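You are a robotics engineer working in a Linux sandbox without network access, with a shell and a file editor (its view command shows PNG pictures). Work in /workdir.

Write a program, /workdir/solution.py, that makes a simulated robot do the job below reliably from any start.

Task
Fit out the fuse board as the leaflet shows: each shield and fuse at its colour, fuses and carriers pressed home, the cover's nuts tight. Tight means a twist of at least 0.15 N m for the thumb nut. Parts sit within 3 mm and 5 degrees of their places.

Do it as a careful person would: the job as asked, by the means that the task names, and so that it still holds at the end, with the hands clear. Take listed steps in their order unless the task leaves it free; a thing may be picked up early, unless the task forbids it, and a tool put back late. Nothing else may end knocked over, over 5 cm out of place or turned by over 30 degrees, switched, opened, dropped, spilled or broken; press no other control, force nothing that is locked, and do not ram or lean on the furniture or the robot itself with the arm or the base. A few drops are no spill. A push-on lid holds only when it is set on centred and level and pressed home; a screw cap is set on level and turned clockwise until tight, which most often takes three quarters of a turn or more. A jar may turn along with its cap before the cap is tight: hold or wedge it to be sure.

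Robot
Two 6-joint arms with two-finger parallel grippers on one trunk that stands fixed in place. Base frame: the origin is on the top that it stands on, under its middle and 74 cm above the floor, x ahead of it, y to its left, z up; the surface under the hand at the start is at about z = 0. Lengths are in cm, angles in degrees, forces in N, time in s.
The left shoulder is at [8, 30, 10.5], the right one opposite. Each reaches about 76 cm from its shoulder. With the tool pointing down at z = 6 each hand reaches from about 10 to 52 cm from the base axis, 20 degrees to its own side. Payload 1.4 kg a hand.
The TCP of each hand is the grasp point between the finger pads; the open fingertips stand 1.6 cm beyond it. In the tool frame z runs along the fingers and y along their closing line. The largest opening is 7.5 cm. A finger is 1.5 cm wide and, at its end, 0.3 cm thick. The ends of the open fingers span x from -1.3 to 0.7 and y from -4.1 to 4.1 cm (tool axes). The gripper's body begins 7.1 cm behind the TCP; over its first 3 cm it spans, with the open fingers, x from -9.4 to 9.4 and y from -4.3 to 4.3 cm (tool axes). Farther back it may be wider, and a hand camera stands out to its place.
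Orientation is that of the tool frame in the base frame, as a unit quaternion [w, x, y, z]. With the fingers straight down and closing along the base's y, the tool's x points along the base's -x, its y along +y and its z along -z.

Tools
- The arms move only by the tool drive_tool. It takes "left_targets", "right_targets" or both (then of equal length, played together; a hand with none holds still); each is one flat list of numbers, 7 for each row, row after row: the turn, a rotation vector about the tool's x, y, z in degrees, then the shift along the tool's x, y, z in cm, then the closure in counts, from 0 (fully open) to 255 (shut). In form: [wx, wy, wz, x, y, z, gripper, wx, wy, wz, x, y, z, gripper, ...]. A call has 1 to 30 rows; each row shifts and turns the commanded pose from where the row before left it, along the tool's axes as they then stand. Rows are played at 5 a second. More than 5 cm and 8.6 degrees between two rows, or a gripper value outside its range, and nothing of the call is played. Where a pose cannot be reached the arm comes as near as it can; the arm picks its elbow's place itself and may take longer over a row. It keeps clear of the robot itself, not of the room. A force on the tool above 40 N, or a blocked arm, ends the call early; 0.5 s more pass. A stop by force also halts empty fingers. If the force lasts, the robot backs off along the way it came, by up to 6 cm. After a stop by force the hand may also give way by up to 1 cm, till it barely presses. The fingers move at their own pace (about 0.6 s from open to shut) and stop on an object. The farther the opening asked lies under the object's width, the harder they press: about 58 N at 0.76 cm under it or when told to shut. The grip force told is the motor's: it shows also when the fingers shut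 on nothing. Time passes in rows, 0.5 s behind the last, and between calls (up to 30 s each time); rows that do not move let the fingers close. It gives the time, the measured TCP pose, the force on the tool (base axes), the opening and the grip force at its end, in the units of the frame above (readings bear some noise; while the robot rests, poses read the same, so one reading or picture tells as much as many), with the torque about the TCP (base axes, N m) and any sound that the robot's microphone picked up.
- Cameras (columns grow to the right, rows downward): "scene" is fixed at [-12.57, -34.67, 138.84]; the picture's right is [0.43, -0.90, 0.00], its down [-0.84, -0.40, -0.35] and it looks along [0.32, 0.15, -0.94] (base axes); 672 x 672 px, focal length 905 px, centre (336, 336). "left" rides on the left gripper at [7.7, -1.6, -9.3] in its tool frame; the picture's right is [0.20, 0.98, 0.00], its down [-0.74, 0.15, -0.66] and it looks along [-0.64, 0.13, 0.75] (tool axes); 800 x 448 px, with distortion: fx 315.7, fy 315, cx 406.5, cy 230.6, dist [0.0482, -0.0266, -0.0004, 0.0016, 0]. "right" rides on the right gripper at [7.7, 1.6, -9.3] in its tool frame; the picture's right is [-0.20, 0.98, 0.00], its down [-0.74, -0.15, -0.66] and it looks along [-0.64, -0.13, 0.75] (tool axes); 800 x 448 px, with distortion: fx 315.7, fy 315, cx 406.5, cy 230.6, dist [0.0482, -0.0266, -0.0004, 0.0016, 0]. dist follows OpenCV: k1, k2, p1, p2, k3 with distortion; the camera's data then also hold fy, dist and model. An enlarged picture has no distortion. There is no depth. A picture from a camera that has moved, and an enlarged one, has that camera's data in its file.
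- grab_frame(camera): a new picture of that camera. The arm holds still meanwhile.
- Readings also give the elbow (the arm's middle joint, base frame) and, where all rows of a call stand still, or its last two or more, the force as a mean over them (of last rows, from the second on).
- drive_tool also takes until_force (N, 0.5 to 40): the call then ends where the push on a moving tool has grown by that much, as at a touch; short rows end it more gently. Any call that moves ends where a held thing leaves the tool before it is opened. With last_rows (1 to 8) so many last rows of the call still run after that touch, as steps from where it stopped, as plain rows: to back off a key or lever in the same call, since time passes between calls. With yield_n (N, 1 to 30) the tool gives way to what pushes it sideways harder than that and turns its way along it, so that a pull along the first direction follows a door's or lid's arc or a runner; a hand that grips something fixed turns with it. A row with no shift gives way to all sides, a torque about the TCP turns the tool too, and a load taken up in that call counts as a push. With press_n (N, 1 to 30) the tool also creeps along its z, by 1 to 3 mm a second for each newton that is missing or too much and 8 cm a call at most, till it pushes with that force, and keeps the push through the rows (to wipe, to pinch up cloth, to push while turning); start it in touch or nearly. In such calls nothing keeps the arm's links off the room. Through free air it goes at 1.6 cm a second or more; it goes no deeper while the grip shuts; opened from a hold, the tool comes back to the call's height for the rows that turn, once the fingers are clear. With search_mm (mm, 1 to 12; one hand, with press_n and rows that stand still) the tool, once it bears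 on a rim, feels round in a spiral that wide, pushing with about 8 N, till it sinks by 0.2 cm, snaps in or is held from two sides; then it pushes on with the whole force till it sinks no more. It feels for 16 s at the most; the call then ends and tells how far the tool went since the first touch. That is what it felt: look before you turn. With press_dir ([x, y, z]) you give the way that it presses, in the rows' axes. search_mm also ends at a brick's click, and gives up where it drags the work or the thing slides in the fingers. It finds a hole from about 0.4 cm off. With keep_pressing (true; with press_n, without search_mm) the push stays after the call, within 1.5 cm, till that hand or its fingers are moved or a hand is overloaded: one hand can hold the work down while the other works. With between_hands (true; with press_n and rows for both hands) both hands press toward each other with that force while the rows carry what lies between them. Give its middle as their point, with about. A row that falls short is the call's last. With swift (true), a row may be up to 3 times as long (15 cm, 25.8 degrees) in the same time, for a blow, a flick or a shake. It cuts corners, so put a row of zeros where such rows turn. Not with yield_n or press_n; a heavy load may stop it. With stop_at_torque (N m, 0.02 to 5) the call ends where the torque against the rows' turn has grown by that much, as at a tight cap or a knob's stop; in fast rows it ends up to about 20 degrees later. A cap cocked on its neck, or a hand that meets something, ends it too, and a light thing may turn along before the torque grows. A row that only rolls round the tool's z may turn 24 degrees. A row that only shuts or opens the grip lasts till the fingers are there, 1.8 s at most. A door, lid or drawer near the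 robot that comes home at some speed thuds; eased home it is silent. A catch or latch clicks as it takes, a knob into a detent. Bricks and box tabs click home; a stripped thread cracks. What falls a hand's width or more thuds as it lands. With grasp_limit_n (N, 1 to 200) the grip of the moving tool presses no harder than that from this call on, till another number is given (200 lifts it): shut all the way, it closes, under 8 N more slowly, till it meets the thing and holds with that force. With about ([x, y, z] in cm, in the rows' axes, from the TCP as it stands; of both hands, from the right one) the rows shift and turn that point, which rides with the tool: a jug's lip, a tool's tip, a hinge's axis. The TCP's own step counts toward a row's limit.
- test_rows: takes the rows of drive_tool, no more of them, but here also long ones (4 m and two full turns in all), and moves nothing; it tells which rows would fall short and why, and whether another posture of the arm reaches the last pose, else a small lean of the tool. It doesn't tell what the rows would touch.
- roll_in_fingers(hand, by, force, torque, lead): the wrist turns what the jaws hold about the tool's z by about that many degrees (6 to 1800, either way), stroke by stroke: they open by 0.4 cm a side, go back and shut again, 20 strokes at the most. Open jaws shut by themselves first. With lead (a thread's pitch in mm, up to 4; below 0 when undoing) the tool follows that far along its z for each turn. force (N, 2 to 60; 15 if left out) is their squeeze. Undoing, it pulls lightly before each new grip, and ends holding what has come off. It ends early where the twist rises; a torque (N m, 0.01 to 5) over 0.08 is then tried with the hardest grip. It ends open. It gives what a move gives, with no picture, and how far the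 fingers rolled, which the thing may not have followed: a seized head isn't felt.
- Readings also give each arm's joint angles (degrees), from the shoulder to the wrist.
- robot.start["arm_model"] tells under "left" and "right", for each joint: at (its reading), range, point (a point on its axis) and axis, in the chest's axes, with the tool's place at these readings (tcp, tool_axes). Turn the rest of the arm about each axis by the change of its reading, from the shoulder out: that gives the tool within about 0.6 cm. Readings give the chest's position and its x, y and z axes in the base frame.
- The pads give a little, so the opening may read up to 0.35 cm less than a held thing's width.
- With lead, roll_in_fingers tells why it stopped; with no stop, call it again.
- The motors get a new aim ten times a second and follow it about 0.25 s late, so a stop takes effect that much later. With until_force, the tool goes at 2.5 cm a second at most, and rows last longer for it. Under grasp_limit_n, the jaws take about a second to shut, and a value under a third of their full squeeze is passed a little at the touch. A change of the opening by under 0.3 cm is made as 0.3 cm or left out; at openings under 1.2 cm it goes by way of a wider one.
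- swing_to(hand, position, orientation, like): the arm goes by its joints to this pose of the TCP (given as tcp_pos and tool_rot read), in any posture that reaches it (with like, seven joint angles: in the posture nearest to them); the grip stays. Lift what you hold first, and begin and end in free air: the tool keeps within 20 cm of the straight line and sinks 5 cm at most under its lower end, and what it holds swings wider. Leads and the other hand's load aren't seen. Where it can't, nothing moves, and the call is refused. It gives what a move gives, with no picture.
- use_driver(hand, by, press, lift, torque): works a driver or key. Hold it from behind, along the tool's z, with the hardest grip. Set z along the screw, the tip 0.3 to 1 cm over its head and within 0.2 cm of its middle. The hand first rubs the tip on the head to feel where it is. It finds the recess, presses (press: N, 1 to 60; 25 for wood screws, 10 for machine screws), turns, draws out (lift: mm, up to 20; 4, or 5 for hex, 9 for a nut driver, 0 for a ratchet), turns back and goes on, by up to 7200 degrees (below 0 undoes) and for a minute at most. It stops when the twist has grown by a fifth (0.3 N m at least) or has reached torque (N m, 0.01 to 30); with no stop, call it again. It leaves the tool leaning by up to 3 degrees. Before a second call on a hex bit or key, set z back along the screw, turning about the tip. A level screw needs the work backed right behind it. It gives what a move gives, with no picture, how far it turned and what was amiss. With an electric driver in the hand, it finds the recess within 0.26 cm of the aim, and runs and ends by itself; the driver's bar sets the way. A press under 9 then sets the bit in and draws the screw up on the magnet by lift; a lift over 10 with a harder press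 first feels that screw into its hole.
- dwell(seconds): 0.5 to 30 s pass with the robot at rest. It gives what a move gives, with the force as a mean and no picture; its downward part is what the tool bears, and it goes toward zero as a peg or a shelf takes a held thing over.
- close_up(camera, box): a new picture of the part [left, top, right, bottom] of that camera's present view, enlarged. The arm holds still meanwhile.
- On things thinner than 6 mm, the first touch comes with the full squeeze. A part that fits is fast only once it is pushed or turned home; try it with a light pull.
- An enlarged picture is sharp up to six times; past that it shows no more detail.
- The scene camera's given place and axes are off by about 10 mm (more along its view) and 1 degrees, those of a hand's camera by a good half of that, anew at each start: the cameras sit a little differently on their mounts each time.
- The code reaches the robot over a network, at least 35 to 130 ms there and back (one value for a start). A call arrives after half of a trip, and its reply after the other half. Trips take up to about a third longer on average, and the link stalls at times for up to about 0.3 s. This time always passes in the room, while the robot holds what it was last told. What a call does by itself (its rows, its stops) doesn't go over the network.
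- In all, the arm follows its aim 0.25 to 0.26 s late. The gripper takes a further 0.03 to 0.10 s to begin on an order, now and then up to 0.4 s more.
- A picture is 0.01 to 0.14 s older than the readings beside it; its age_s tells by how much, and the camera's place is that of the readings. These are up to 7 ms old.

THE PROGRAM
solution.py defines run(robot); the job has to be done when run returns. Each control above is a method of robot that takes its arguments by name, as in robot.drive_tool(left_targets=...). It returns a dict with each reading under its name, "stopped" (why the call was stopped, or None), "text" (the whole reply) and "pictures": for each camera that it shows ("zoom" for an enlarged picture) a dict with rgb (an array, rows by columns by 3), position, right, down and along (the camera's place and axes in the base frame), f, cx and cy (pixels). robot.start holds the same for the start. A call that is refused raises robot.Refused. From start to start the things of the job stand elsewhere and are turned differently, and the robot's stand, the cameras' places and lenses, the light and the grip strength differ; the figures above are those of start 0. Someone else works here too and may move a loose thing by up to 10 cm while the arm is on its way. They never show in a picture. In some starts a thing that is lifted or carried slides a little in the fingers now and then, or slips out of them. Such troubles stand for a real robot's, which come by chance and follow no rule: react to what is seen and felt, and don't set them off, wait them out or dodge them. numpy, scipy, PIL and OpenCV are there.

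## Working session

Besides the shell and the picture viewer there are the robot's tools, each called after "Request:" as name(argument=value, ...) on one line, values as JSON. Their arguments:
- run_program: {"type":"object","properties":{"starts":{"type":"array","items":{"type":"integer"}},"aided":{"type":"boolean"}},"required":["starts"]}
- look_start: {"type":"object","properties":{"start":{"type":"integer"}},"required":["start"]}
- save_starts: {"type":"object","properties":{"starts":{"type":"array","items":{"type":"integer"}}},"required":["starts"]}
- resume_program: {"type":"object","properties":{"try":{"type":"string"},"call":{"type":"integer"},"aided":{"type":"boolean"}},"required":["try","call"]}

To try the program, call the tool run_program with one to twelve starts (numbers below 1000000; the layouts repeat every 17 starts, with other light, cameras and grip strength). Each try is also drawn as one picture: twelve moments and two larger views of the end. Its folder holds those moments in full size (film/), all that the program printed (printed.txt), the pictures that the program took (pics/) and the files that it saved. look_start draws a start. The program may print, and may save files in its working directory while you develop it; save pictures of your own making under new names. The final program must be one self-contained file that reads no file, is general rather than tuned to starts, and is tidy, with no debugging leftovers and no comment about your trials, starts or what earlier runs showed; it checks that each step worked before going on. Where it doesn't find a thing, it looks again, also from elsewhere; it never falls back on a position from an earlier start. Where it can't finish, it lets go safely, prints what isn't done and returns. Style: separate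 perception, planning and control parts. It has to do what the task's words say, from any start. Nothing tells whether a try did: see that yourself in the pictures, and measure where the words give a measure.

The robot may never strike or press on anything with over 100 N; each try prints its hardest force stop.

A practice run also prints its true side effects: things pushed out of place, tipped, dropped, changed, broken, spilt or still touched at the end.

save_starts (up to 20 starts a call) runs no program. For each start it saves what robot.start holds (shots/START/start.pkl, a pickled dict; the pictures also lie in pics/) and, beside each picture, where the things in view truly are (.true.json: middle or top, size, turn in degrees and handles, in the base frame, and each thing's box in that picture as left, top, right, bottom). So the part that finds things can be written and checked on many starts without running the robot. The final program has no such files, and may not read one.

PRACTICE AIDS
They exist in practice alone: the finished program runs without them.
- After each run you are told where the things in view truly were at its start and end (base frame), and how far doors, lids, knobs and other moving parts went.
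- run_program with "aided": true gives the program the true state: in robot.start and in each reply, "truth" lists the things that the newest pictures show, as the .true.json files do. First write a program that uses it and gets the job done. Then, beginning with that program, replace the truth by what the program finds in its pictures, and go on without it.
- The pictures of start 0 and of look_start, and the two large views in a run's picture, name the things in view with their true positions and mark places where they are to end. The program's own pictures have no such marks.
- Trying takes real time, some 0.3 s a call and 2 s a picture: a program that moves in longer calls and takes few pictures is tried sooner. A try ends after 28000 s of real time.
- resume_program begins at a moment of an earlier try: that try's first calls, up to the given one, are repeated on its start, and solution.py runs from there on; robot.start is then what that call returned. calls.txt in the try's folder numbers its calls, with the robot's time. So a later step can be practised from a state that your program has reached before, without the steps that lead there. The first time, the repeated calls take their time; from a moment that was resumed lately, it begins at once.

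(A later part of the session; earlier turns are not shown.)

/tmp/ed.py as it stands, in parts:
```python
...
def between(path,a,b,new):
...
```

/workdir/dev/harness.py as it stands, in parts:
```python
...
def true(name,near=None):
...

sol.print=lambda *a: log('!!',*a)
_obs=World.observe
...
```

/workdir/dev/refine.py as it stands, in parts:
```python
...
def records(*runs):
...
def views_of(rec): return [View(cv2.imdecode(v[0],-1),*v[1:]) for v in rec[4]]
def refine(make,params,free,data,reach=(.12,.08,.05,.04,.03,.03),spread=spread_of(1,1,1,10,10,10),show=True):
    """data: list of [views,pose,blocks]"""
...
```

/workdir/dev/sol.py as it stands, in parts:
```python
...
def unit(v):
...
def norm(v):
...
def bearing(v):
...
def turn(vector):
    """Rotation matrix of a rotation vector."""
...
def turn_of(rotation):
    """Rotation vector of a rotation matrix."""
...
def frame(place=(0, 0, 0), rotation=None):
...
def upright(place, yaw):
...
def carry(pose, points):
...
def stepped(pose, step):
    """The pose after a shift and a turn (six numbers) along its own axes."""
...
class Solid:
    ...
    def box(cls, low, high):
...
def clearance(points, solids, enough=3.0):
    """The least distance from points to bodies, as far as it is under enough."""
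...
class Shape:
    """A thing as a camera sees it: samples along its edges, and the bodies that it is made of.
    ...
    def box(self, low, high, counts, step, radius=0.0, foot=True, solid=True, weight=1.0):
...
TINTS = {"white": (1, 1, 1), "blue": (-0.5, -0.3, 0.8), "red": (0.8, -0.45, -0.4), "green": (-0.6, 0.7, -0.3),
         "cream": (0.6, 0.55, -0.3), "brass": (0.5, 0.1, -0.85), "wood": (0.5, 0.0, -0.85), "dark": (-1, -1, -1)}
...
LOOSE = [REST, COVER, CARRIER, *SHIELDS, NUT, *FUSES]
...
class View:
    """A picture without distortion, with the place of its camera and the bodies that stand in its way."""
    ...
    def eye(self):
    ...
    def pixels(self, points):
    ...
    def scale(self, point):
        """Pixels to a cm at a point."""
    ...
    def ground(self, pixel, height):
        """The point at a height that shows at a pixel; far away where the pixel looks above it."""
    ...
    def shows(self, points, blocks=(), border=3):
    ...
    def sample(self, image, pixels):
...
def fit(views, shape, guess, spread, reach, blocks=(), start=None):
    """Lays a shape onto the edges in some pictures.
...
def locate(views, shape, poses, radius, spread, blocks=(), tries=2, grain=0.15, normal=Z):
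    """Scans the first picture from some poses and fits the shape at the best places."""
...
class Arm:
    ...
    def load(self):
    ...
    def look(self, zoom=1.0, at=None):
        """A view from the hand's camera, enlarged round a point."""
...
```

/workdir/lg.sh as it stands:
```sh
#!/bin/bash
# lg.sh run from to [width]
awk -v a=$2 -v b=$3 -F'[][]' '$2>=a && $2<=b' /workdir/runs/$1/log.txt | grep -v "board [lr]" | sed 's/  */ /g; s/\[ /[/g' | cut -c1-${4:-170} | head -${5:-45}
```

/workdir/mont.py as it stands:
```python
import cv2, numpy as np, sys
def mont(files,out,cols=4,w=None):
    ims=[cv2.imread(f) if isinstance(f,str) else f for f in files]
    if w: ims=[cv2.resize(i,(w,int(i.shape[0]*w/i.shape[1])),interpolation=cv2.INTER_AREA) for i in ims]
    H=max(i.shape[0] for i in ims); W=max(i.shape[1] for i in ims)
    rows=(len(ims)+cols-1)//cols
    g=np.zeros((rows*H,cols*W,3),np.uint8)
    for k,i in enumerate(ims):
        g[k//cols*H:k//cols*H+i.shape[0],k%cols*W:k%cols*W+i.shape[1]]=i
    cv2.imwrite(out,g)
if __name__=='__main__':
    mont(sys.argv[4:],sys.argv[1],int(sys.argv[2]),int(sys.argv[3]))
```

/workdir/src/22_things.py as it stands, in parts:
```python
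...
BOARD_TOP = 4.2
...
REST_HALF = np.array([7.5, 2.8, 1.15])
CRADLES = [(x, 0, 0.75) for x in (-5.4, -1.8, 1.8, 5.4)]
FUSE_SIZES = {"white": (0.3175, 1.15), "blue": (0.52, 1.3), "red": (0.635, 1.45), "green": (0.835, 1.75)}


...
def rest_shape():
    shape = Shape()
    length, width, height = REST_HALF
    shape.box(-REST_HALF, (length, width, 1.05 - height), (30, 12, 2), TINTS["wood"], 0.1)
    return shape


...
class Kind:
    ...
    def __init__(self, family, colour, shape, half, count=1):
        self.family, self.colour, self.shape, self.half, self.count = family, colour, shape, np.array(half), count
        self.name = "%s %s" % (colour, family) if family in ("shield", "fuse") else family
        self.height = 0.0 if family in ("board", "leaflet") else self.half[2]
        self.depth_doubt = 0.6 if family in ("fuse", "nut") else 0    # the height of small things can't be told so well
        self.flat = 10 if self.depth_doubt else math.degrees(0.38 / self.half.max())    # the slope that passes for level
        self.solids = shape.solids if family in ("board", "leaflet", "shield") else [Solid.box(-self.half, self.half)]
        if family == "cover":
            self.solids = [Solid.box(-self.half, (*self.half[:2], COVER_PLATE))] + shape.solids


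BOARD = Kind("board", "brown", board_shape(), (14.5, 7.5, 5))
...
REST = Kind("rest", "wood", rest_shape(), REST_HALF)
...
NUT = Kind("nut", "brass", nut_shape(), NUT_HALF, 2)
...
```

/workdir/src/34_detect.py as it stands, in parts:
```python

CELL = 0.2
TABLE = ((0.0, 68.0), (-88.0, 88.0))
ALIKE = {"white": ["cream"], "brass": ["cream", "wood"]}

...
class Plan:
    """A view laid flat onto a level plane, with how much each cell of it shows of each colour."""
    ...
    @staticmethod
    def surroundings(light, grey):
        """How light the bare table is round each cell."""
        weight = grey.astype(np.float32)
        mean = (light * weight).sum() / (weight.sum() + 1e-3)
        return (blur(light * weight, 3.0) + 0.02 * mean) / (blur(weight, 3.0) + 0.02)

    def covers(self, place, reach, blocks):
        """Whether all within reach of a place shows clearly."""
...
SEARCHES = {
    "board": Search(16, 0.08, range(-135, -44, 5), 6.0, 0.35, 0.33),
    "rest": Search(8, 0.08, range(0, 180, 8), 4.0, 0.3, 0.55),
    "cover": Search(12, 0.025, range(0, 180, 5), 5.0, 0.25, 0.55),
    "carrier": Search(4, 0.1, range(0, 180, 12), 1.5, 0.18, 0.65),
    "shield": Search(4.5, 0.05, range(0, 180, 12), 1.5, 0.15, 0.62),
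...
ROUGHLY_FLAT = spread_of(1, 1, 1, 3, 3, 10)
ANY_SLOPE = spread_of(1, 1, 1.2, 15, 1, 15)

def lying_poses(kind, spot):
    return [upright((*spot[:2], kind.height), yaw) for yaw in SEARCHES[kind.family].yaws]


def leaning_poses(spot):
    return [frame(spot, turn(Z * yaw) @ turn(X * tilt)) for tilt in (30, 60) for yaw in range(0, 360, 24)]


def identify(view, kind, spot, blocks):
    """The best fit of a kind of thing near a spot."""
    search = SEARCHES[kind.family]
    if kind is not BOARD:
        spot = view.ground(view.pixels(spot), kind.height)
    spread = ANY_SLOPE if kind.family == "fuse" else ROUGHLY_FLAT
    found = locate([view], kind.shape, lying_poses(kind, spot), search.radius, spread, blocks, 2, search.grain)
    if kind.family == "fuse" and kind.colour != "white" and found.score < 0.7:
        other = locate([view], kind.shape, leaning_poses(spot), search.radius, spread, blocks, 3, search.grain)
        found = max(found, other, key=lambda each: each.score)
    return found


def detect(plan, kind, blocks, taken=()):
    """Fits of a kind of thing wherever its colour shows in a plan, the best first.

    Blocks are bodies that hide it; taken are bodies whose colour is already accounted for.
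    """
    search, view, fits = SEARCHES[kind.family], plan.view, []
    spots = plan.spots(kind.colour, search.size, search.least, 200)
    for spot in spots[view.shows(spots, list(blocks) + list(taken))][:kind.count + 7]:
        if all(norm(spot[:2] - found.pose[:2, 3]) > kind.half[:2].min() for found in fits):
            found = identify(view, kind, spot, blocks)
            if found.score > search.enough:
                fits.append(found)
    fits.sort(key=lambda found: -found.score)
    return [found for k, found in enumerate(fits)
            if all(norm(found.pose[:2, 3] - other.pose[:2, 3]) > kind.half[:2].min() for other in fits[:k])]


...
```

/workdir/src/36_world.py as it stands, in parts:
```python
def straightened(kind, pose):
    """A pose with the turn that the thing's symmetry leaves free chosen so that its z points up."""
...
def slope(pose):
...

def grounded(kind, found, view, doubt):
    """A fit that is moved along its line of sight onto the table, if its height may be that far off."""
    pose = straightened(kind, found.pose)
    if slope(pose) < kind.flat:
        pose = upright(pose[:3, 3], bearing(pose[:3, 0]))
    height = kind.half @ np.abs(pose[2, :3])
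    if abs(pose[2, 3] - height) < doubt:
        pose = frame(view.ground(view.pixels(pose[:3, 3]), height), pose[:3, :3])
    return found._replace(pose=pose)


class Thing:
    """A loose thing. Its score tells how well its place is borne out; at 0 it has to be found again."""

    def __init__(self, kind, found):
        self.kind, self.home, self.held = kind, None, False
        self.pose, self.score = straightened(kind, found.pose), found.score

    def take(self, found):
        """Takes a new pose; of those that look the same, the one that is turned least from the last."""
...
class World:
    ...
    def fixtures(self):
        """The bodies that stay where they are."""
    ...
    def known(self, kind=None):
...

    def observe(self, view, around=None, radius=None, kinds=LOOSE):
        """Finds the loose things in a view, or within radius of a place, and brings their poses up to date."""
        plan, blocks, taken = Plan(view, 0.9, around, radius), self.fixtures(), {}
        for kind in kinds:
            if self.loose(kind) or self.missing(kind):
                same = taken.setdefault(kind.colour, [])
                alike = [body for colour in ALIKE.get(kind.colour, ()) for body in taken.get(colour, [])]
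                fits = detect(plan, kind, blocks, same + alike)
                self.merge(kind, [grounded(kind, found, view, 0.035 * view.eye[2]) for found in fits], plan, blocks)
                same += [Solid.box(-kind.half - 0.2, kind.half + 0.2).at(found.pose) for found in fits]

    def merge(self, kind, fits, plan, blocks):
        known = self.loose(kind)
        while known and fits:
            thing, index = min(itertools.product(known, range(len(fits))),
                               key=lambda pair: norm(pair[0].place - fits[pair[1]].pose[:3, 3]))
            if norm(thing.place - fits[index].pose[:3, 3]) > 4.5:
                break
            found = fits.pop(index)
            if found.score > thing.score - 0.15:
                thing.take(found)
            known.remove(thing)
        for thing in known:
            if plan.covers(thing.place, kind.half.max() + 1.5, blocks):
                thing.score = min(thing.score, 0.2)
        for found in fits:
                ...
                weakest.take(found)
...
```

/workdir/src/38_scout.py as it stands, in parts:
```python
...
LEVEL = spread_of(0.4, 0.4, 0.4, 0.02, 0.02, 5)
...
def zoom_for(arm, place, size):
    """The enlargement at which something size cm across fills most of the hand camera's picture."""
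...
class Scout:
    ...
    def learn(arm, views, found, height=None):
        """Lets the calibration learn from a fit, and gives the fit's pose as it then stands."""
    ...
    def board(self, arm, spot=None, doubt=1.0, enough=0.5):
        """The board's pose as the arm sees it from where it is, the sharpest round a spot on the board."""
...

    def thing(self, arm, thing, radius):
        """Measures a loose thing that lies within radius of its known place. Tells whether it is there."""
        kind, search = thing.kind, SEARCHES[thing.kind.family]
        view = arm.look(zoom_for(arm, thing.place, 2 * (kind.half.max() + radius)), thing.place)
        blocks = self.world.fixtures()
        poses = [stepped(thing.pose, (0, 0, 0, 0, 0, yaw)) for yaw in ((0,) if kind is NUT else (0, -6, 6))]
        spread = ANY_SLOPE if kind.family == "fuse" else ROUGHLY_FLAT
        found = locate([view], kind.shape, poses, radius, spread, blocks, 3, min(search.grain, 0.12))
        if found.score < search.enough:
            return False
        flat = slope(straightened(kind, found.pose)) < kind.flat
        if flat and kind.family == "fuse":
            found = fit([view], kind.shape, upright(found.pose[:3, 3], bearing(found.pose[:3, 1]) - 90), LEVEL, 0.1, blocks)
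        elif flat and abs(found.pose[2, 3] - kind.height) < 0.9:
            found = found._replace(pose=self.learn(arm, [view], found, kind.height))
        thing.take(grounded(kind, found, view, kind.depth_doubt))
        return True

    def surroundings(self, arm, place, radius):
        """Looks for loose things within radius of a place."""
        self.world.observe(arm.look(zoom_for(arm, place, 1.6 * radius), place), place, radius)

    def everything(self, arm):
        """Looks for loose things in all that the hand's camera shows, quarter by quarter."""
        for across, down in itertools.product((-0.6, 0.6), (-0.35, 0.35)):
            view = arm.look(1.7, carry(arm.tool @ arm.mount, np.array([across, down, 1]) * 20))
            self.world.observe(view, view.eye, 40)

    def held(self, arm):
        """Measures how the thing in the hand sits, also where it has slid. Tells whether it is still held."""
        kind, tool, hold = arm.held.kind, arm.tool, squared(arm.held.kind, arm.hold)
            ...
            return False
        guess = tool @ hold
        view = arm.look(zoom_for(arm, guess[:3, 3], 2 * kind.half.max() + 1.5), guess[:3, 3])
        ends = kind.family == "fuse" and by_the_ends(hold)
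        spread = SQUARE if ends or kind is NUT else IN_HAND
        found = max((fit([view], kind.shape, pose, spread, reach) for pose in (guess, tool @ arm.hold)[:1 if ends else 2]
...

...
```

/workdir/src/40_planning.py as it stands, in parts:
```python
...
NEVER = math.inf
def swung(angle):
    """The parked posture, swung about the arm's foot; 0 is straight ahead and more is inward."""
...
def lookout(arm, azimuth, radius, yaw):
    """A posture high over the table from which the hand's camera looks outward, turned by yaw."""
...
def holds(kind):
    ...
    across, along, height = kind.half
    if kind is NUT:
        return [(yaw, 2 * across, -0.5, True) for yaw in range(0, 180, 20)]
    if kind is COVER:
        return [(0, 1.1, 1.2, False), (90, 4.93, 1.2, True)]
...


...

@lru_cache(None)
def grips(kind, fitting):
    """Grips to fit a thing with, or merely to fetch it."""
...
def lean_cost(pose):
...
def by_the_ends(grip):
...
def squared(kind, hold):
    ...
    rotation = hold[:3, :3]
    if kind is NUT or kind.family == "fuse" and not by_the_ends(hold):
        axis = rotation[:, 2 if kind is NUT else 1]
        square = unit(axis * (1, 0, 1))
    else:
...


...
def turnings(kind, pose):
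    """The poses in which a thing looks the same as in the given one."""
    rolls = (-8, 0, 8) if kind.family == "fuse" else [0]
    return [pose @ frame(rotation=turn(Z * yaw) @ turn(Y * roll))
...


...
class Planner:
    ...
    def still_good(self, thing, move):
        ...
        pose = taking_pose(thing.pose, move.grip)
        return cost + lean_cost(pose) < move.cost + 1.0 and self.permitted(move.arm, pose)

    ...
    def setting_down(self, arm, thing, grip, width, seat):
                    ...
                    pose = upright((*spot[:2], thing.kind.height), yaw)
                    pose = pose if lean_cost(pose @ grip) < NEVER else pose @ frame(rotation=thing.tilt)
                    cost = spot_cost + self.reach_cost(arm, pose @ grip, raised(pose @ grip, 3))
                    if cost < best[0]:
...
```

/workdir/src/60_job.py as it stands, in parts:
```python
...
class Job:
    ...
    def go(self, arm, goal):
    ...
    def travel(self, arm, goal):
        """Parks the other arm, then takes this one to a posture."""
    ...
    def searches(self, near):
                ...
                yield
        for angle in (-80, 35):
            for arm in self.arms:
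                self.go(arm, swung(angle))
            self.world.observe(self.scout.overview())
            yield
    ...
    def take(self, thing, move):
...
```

View /workdir/v/a.png

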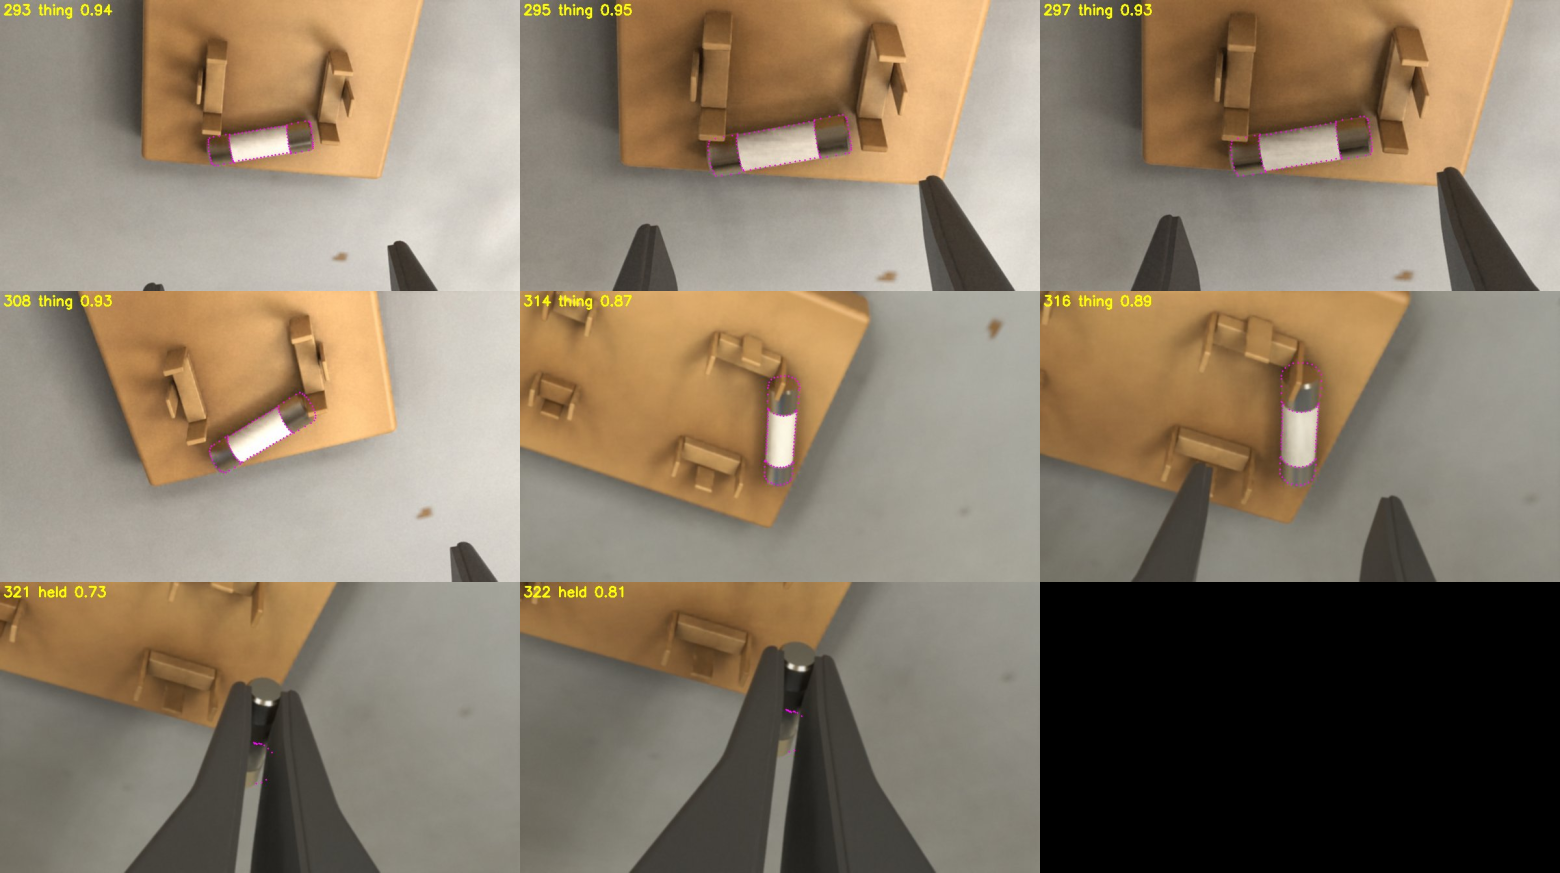

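```bash
cd /workdir; ./lg.sh 040_start48 412 700 150 200 | grep "choose\|thing l\|shut" | awk 'NR<=16';  D=runs/040_start48/dbg; python3 mont.py v/a.png 4 420 $(ls $D/*thing* | awk -F'[/_]' '$5>=425' | awk 'NR%2==1' | head -12); cd dev; cat > r_rest2.py <<'E'
from refine import *
D=pickle.load(open('/workdir/runs/039_start39/rest.pkl','rb'))
def make(w,top,r):
    s=Shape(); s.box((-7.5,-w,-1.15),(7.5,w,top-1.15),(30,12,2),TINTS['wood'],r); return s
data=[[[View(cv2.imdecode(w[0],-1),*w[1:]) for w in vs],p,()] for p,vs in D]
refine(make,dict(w=2.8,top=1.05,r=.1),['w','top','r'],data)
E
python3 r_rest2.py
```

```text
[437] choose white fuse [25.04 48.63 0.61] left cost 15.6 open 4.6 skew 20 lean 18 relay
[444] thing l 0.60 [26.2 49.38 -0.54] slope 4.8 yaw 29.0 
[444] choose white fuse [26.21 49.36 -0.55] left cost 15.3 open 3.9 skew 0 lean 0 relay
[448] thing l 0.65 [25.62 48.95 0.18] slope 3.0 yaw 29.4 
[450] thing l 0.53 [26.04 49.17 0.33] slope 10.8 yaw 18.7 
[455] choose white fuse [25.61 49.16 0.32] left cost 13.4 open 3.9 skew 0 lean 0 relay
[459] thing l 0.59 [25.81 49.36 -0.6 ] slope 3.7 yaw 25.6 
[459] choose white fuse [25.8 49.37 -0.6 ] left cost 16.8 open 3.9 skew 0 lean 0 relay
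[463] thing l 0.62 [25.58 48.79 0.66] slope 1.5 yaw 27.6 
[465] thing l 0.76 [25.64 48.83 1.18] slope 0.0 yaw 25.1 
[467] thing l 0.64 [25.23 48.84 1.58] slope 1.4 yaw 27.3 
[469] thing l 0.62 [25.22 48.85 1.59] slope 0.0 yaw 26.5 
[472] choose white fuse [25.22 48.85 1.59] left cost 6.7 open 4.6 skew 20 lean 25 relay
[476] thing l 0.64 [26.47 50.13 -0.46] slope 1.5 yaw 22.7 
[476] choose white fuse [26.52 50.19 -0.54] left cost 14.4 open 2.2 skew 0 lean 0 relay
[480] thing l 0.21 [25.37 49.79 0.13] slope 4.6 yaw 16.8 
{'w': 2.797, 'top': 1.003, 'r': 0.156} score 0.96 rms 0.10
```

View /workdir/v/a.png

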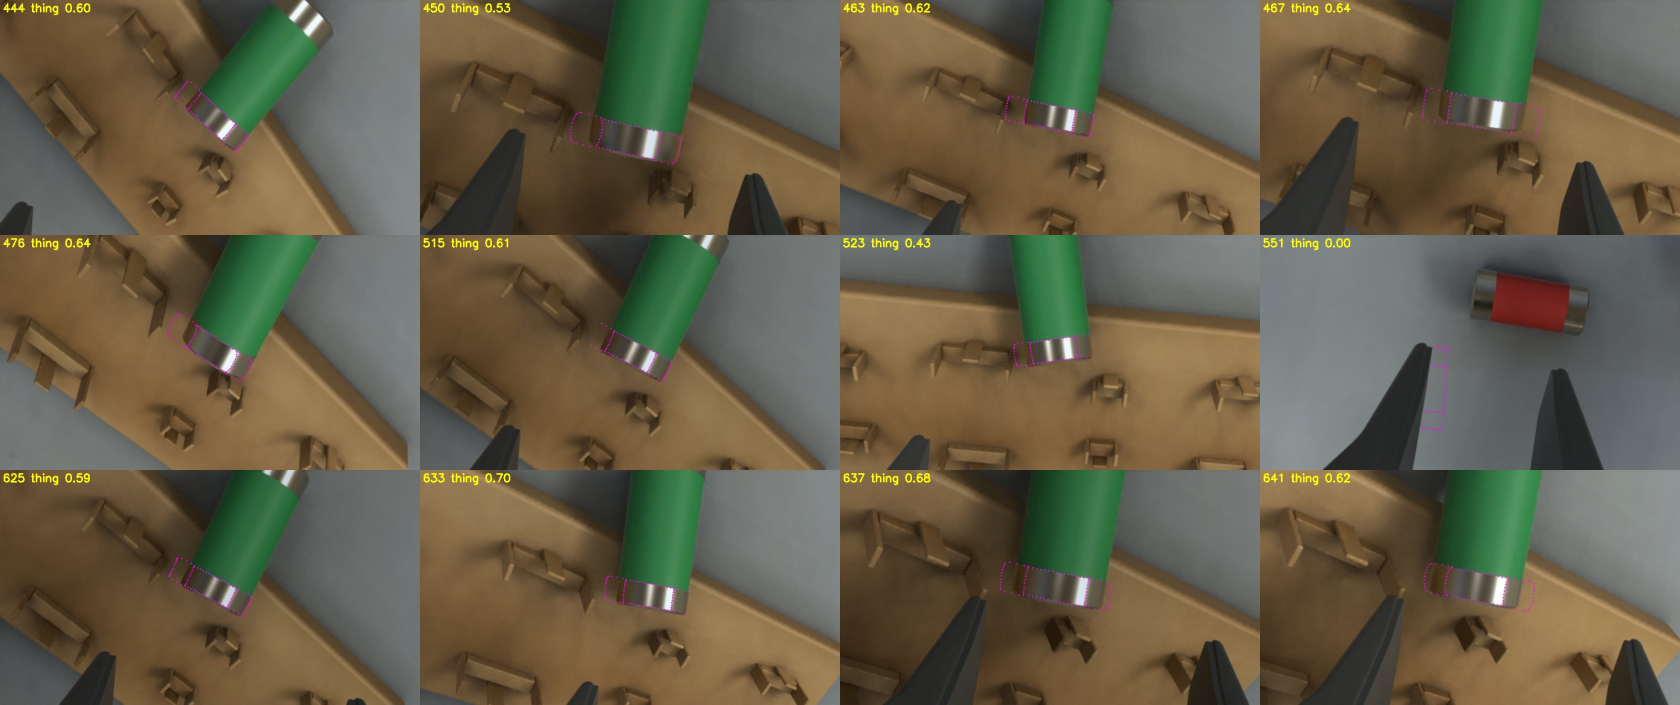

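```bash
cd /workdir/dev; cat > t_e.py <<'E'
from refine import *
K={k.name:k for k in LOOSE}
def uneven(view,kind,pose):
    pts=carry(pose,np.outer(np.linspace(-1,1,9),Y*(kind.half[1]-.62)))
    pts=pts[view.shows(pts)]
    return view.sample(view.log,view.pixels(pts)[None])[0].std(0).max() if len(pts)>3 else 0
for run in ('040_start48','040_start56','040_start51','038_start38','038_start43','038_start42','038_start39'):
    o=[(r[1],r[5].score,uneven(views_of(r)[0],K[r[3]],r[5].pose)) for r in records(run) if r[0]=='thing' and r[3] and 'fuse' in r[3] and r[5].score>.5]
    print(run,'good',np.sort([u for c,s,u in o if s>.77])[-4:].round(2),'weak',[(c,round(float(s),2),round(float(u),2)) for c,s,u in o if s<=.77][:14])
E
python3 t_e.py; cd ..; ./lg.sh 040_start51 57 72 150 12; ./lg.sh 040_start51 1225 1283 150 16
```

```text
040_start48 good [0.01 0.01 0.01 0.04] weak [(287, 0.54, 0.44), (296, 0.7, 0.05), (300, 0.62, 0.41), (302, 0.69, 0.05), (322, 0.75, 0.05), (324, 0.68, 0.05), (326, 0.7, 0.04), (328, 0.68, 0.04), (330, 0.7, 0.04), (444, 0.6, 0.45), (448, 0.65, 0.56), (450, 0.53, 0.45), (459, 0.59, 0.46), (463, 0.62, 0.55)]
040_start56 good [0.02 0.03 0.3  0.34] weak []
040_start51 good [0.01 0.01 0.02 0.02] weak [(1269, 0.55, 0.39)]
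038_start38 good [0.04 0.04 0.04 0.05] weak []
038_start43 good [0.01 0.02 0.03 0.05] weak []
038_start42 good [0.01 0.02 0.02 0.02] weak []
038_start39 good [0.02 0.02 0.03 0.03] weak []
[60] observe 0.4s 
[61] thing l 0.97 [58.23 7. -0.36] slope 1.3 yaw 31.6 
[63] thing l 0.97 [58.37 6.48 0.56] slope 0.2 yaw 31.6 
[65] thing l 0.97 [58.43 6.36 0.58] slope 0.2 yaw 31.5 
[67] thing l 0.97 [58.47 6.38 0.52] slope 0.2 yaw 31.8 
[69] thing l 0.97 [58.47 6.3 0.53] slope 0.1 yaw 31.6 
[71] !! Trying again: the fingers didn't get hold of the white shield
[72] choose white shield [58.47 6.28 0.52] left cost 2.2 open 4.5 skew 0 lean 35 relay
[1227] held l 0.75 [32.55 -5.9 6.99] slope 8.4 yaw 88.1 grip [0.08 0.01 1.35 -0.37 0. 180. ] w 2.18
[1233] held l 0.79 [32.57 -5.57 7.6 ] slope 7.8 yaw 88.0 grip [0.08 0.01 1.35 -0.37 0. 180. ] w 2.18
[1243] press z 8.09 F [-1.13 1.34 14.08] w 2.18
[1244] press z 8.02 F [-1.75 1.28 18.67] w 2.18
[1245] press z 8.18 F [-0.58 0.37 3.47] w 2.18
[1248] seated l 0.59 [32.51 -5.69 6.67] slope 1.6 yaw -93.7 
[1248] >> seated white fuse [-0. -0.02 0.28 -1.37 0. -1.52] [([32.5, -4.1, 6.8], -90.0, 7, [6.4, 7.1])]
[1250] !! Trying again: the left arm can't reach along a line
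[1251] choose white fuse [32.51 -5.44 6.89] right cost 0.9 open 3.9 skew 0 lean 5 relay
[1257] observe 0.8s white fuse [32.5, -5.4, 6.9] 0.20
[1258] thing r 0.80 [31.91 -3.47 5.15] slope 13.1 yaw 74.4 
[1258] !! Trying again: no hand can take the white fuse
[1260] observe 0.0s 
[1261] observe 0.0s 
[1262] observe 1.9s white fuse [23.3, 14.2, 0.3] 0.63; red fuse [13.8, 7.1, 1.5] 0.77; green fuse [15.2, 0.5, 0.8] 0.80
[1263] observe 1.7s 
```

```bash
cd /workdir; python3 - <<'E'
import sys
sys.path.insert(0,'/workdir/dev'); from ed import *
sub('src/22_things.py','(length, width, 1.05 - height), (30, 12, 2), TINTS["wood"], 0.1)','(length, width, 1.0 - height), (30, 12, 2), TINTS["wood"], 0.15)')
sub('src/22_things.py','CRADLES = [(x, 0, 0.75) for x in (-5.4, -1.8, 1.8, 5.4)]\n','CRADLES = [(x, 0, 0.75) for x in (-5.4, -1.8, 1.8, 5.4)]\nCRADLE_FLOOR = 1.265\n')
between('src/34_detect.py','def lying_poses(kind, spot):','def detect(plan','''def lying_poses(kind, spot):
    return [upright(spot, yaw) for yaw in SEARCHES[kind.family].yaws]


def leaning_poses(spot):
    return [frame(spot, turn(Z * yaw) @ turn(X * tilt)) for tilt, step in ((28, 24), (55, 30), (88, 360)) for yaw in range(0, 360, step)]


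def vetted(view, kind, found):
    """A fit with its score cut if it is a fuse's and the colour isn't even along it, as on another's shiny cap."""
    if kind.family == "fuse":
        points = carry(found.pose, np.outer(np.linspace(-1, 1, 9), Y * (kind.half[1] - 0.62)))
        light = view.sample(view.log, view.pixels(points)[None])[0].mean(1)
        if np.median(np.abs(light - np.median(light))) > 0.1:
            return found._replace(score=0.6 * found.score)
    return found


def identify(view, kind, spot, level, blocks):
    """The best fit of a kind of thing that lies near a spot, at about a level."""
    search, fuse = SEARCHES[kind.family], kind.family == "fuse"
    spot = spot * (1, 1, 0) if kind is BOARD else view.ground(view.pixels(spot), level + kind.height)
    spread = ANY_SLOPE if fuse else ROUGHLY_FLAT
    found = vetted(view, kind, locate([view], kind.shape, lying_poses(kind, spot), search.radius, spread, blocks, 2, search.grain))
    if fuse and found.score < 0.75 and (kind.colour != "white" or view.scale(spot) > 18):
        other = locate([view], kind.shape, leaning_poses(spot + unit(view.eye - spot) * 0.6), search.radius, spread, blocks, 3, search.grain)
        found = max(found, vetted(view, kind, other), key=lambda each: each.score)
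    return found


''')
sub('src/34_detect.py','found = identify(view, kind, spot, blocks)','found = identify(view, kind, spot, plan.height - PLAN_HEIGHT, blocks)')
sub('src/34_detect.py','CELL = 0.2\n','CELL = 0.2\nPLAN_HEIGHT = 0.9    # above what the things lie on\n')
between('src/36_world.py','def grounded(kind','class Thing:','')
sub('src/36_world.py','''    def observe(self, view, around=None, radius=None, kinds=LOOSE):
        """Finds the loose things in a view, or within radius of a place, and brings their poses up to date."""
        plan, blocks, taken = Plan(view, 0.9, around, radius), self.fixtures(), {}
        for kind in kinds:
''','''    def bearer(self, thing):
        """The loose thing that a fuse lies on or leans on, or None."""
        others = [other for other in self.known() if other.kind.family != "fuse" and thing.kind.family == "fuse"]
        return next((other for other in others if not thing.on_table
                     and clearance(thing.place[None], other.bodies()) < thing.kind.height + 1), None)

    def shapes(self, but=None):
        """The bodies of the fixtures and of the larger loose things."""
        return self.fixtures() + [body for thing in self.known() if thing is not but and thing.kind.family != "fuse"
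                                  for body in thing.kind.shape.bodies(thing.pose)]

    def grounded(self, kind, found, view, doubt):
        """A fit that is moved along its line of sight to where something bears it, if its height may be that far off."""
        pose = straightened(kind, found.pose)
        if slope(pose) < kind.flat:
            pose = upright(pose[:3, 3], bearing(pose[:3, 0]))
        height, pixel = kind.half @ np.abs(pose[2, :3]), view.pixels(pose[:3, 3])
        options = [frame(view.ground(pixel, height), pose[:3, :3])]
        if kind.family == "fuse" and slope(pose) < kind.flat:
            bodies, axis = self.shapes(), np.outer(np.linspace(-1, 1, 9), Y * kind.half[1])
            for body in bodies:
                on_top = frame(view.ground(pixel, body.corners[:, 2].max() + height), pose[:3, :3])
                options += [on_top] * bool(clearance(carry(on_top, axis - Z * height), [body]) < 0.3)
            cradled = frame(view.ground(pixel, CRADLE_FLOOR + height), pose[:3, :3])
            if any(norm((place - cradled[:3, 3])[:2]) < 0.5 for rest in self.known(REST) for place in carry(rest.pose, CRADLES)):
                options = [cradled]
            options = [each for each in options if clearance(carry(each, axis), bodies) > 0] or options
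        nearest = min(options, key=lambda each: abs(each[2, 3] - pose[2, 3] - 0.25 * kind.depth_doubt))
        return found._replace(pose=nearest if abs(nearest[2, 3] - pose[2, 3]) < doubt else pose)

    def observe(self, view, around=None, radius=None, level=0):
        """Finds the loose things at about a level in a view, or within radius of a place, and updates their poses."""
        plan, blocks, taken = Plan(view, level + PLAN_HEIGHT, around, radius), self.fixtures(), {}
        for kind in LOOSE[bool(level):]:
''')
sub('src/36_world.py','[grounded(kind, found, view, 0.035 * view.eye[2]) for found in fits]','[self.grounded(kind, found, view, 0.4 + 0.035 * view.eye[2]) for found in fits]')
sub('src/36_world.py','''            if plan.covers(thing.place, kind.half.max() + 1.5, blocks):''','''            if abs(thing.place[2] - plan.height) < 2 and plan.covers(thing.place, kind.half.max() + 1.5, blocks):''')
sub('src/22_things.py','self.depth_doubt = 0.6 if family','self.depth_doubt = 0.7 if family')
between('src/38_scout.py','    def thing(self, arm, thing, radius):','    def surroundings','''    def thing(self, arm, thing, radius):
        """Measures a loose thing that lies within radius of its known place. Tells whether it is there."""
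        kind, search, bearer = thing.kind, SEARCHES[thing.kind.family], self.world.bearer(thing)
        if bearer:
            self.thing(arm, bearer, radius)
        view = arm.look(zoom_for(arm, thing.place, 2 * (kind.half.max() + radius)), thing.place)
        fuse = kind.family == "fuse"
        blocks = self.world.shapes(thing) if fuse and slope(thing.pose) > kind.flat else self.world.fixtures()
        poses = [stepped(thing.pose, (0, 0, 0, 0, 0, yaw)) for yaw in ((0,) if kind is NUT else (0, -6, 6))]
        found = locate([view], kind.shape, poses, radius, ANY_SLOPE if fuse else ROUGHLY_FLAT, blocks, 3, min(search.grain, 0.12))
        if fuse and vetted(view, kind, found).score < 0.8:
            other = identify(view, kind, found.pose[:3, 3], thing.place[2] - kind.height, blocks)
            found = max(vetted(view, kind, found), other, key=lambda each: each.score)
        if found.score < search.enough + 0.04:
            return False
        flat = slope(straightened(kind, found.pose)) < kind.flat
        if flat and fuse:
            found = fit([view], kind.shape, upright(found.pose[:3, 3], bearing(found.pose[:3, 1]) - 90), LEVEL, 0.1, blocks)
        elif flat and abs(found.pose[2, 3] - kind.height) < 0.9:
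            found = found._replace(pose=self.learn(arm, [view], found, kind.height))
        thing.take(self.world.grounded(kind, found, view, kind.depth_doubt + 0.3 * fuse))
        return True

''')
sub('src/38_scout.py','''        self.world.observe(arm.look(zoom_for(arm, place, 1.6 * radius), place), place, radius)
''','''        self.world.observe(arm.look(zoom_for(arm, place, 1.6 * radius), place), place, radius)

    def board_top(self, arm):
        """Looks for loose things that lie on the board."""
        self.board(arm)
        for place in carry(self.world.board, [(x, 0, BOARD_TOP) for x in (-5, 5)]):
            view = arm.look(zoom_for(arm, place, 15), place)
            for level in (BOARD_TOP, 6.6, 8.8):
                self.world.observe(view, place, 8, level)
''')
sub('src/38_scout.py','''        guess = tool @ hold
        view = arm.look(zoom_for(arm, guess[:3, 3], 2 * kind.half.max() + 1.5), guess[:3, 3])
        ends = kind.family == "fuse" and by_the_ends(hold)
''','''        guess, ends = tool @ hold, kind.family == "fuse"
        if ends and not by_the_ends(hold):    # the fingers hide it
            return True
        view = arm.look(zoom_for(arm, guess[:3, 3], 2 * kind.half.max() + 1.5), guess[:3, 3])
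''')
sub('src/40_planning.py','''    if kind is NUT or kind.family == "fuse" and not by_the_ends(hold):
        axis = rotation[:, 2 if kind is NUT else 1]
''','''    if kind is NUT:
        axis = rotation[:, 2]
''')
between('src/40_planning.py','    rolls = (-8, 0, 8) if kind.family','@lru_cache(None)\ndef skin','''    return [stepped(pose, (0, 0, 0, 0, 0, yaw)) for yaw in range(0, 360, 10 if kind is NUT else 180)]


''')
sub('src/40_planning.py','return cost + lean_cost(pose) < move.cost + 1.0 and','return cost + lean_cost(pose) < min(move.cost, 4) + 1 and')
sub('src/40_planning.py','''                    pose = pose if lean_cost(pose @ grip) < NEVER else pose @ frame(rotation=thing.tilt)
''','''                    tilted = [pose @ frame(rotation=turn(turn_of(thing.tilt) * share)) for share in (0, 0.25, 0.5, 1)]
                    pose = next((each for each in tilted if lean_cost(each @ grip) < NEVER), tilted[-1])
''')
sub('src/60_job.py','''        for angle in (-80, 35):
            for arm in self.arms:
                self.go(arm, swung(angle))
''','''        board = self.world.board[:3, 3]
        nearest = min(self.arms, key=lambda arm: norm(board - arm.kin.foot))
        for yaw in (0, 50) if near is not None and norm((near - board)[:2]) < 20 else ():
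            self.travel(nearest, lookout(nearest, bearing(board - nearest.kin.foot), np.clip(norm(board - nearest.kin.foot) - 6, 18, 25), yaw))
            self.scout.board_top(nearest)
            yield
        for angle in (-80, 35):
            for arm in self.arms:
                self.go(arm, swung(angle))
''')
sub('dev/harness.py','sol.print=','sol.ATTEMPTS=6\nsol.print=')
E
grep -n "def turnings" -A4 src/40_planning.py; python3 build.py e_full; python3 lint.py; python3 - <<'E'
import json,glob
T=json.load(open(glob.glob('/workdir/shots/15/pics/*scene*.true.json')[0])); T=T if isinstance(T,list) else T['things']
print([(t['name'],t['centre']) for t in T if 'shield' in t['name']])
E
cd dev; cat t_world.py | head -30
```

```text
132:def turnings(kind, pose):
133-    """The poses in which a thing looks the same as in the given one."""
134-    return [stepped(pose, (0, 0, 0, 0, 0, yaw)) for yaw in range(0, 360, 10 if kind is NUT else 180)]
135-
136-
[('white fuse shield', [44.7, 56.2, 0.5]), ('blue fuse shield', [48.4, 41.3, 0.5]), ('red fuse shield', [49.8, 74.4, 0.5]), ('green fuse shield', [36.2, 59.1, 0.5])]
from data import *
from t_parts import NAME
from multiprocessing import Pool
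def job(k):
    cv2.setNumThreads(1); L=log(k); T=truth(k); t0=time.time(); st=L['start']; K=[Kinematics(st,s) for s in('left','right')]
    V=[stitch(st['pictures']['scene'],[[tiles[3*i+j] for i in range(3)] for j in range(3)]) for tiles,_ in L['scene']]
    for v,(_,qs) in zip(V,L['scene']): v.blocks=POLE+sum((kk.stand()+kk.links(q)+[s.at(kk.pose(q)) for s in hand_solids(7.5)] for kk,q in zip(K,qs)),[])
    f=max(sum((detect(Plan(v,3.5),BOARD,[]) for v in V),[]),key=lambda f:f.score); B=upright((32.3,f.pose[1,3],0),-90)
    g=fit(V,BOARD.shape,B,camera_doubt(V[0].pose,B,1.5)+spread_of(3,.1,.01,.01,.01,.01),.3,start=f.pose)
    for v in V: v.pose=B@inverse(g.pose)@v.pose
    cal=Calibration(); cal.set_board(B); W=World(cal); l=max((find_leaflet(v,B) for v in V),key=lambda f:f.score); W.leaflet=l.pose
    for v in V: W.observe(v)
    out='%d B%.2f L%.2f'%(k,f.score,l.score); odd=[]
    for kind in LOOSE:
        tt=[t for t in T if t['name']==NAME(kind)]; m=W.missing(kind)
        if m: out+=' MISS %s x%d'%(kind.name,m)
        for th in W.loose(kind):
            d=min([norm(th.place[:2]-t['centre'][:2]) for t in tt]+[99])
            if d>3.5 and len(tt)==kind.count: out+=' FALSE %s %.2f'%(kind.name,th.score); odd.append(th)
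            elif th.score<.6 and kind is not NUT: out+=' weak %s %.2f'%(kind.name,th.score)
    print(out,'%.0fs'%(time.time()-t0),flush=True)
    return B,l.pose,[(LOOSE.index(t.kind),t.pose,t.score) for t in W.things]
if __name__=='__main__':
    R=Pool(2).map(job,range(17)); pickle.dump(R,open('/tmp/worlds.pkl','wb'))
```

```bash
cd /workdir/dev; time python3 t_world.py 2>&1 | sort -n | cut -c1-170; python3 - <<'E'
from data import *
R=pickle.load(open('/tmp/worlds.pkl','rb'))
for k in (0,3,5,6,8,10,12,14,15):
    print(k,[(LOOSE[i].colour,p[:3,3].round(1).tolist(),round(slope(p))) for i,p,s in R[k][2] if LOOSE[i].family=='fuse' and p[2,3]>LOOSE[i].height+.05])
E
```

```text
0 B0.93 L0.97 27s
1 B0.74 L0.95 MISS carrier x2 MISS red shield x1 MISS nut x1 FALSE white fuse 0.67 20s
2 B0.90 L0.97 MISS carrier x1 MISS nut x1 15s
3 B0.93 L0.97 29s
4 B0.91 L0.97 18s
5 B0.95 L0.97 27s
6 B0.94 L0.97 MISS carrier x1 MISS nut x1 22s
7 B0.94 L0.97 FALSE carrier 0.71 FALSE white fuse 0.69 27s
8 B0.95 L0.97 weak cover 0.20 22s
9 B0.69 L0.96 MISS cover x1 MISS carrier x4 FALSE blue fuse 0.72 20s
10 B0.90 L0.96 MISS cover x1 MISS carrier x4 20s
11 B0.92 L0.97 MISS rest x1 MISS carrier x2 MISS white shield x1 MISS blue shield x1 MISS red shield x1 MISS green shield x1 MISS nut x1 FALSE nut 0.58 MISS red fuse x1 M
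12 B0.92 L0.97 MISS carrier x1 28s
13 B0.91 L0.97 FALSE carrier 0.69 MISS nut x1 22s
14 B0.92 L0.97 MISS blue fuse x1 20s
15 B0.94 L0.96 MISS carrier x1 MISS white shield x1 MISS green shield x1 MISS nut x2 FALSE white fuse 0.59 FALSE blue fuse 0.59 MISS red fuse x1 MISS green fuse x1 14s
16 B0.90 L0.97 MISS carrier x1 19s
0 [('red', [13.5, 5.7, 1.9], 0), ('green', [15.7, -1.1, 2.1], 0)]
3 [('red', [19.6, -1.0, 1.9], 0)]
5 [('white', [25.9, 1.2, 1.3], 0), ('green', [25.8, -7.3, 2.1], 0)]
6 [('green', [30.1, 11.8, 1.9], 54)]
8 [('blue', [16.1, 11.6, 1.5], 0), ('red', [23.8, 27.1, 1.2], 26)]
10 [('red', [23.4, -2.4, 1.9], 0)]
12 [('green', [22.5, 22.3, 2.1], 0)]
14 [('white', [34.6, 50.4, 1.3], 0), ('red', [44.2, 41.8, 1.6], 0), ('green', [22.4, 50.0, 1.6], 28)]
15 [('blue', [48.3, 39.3, 1.1], 28)]
real	3m15.725s
user	5m52.785s
sys	0m4.052s
```

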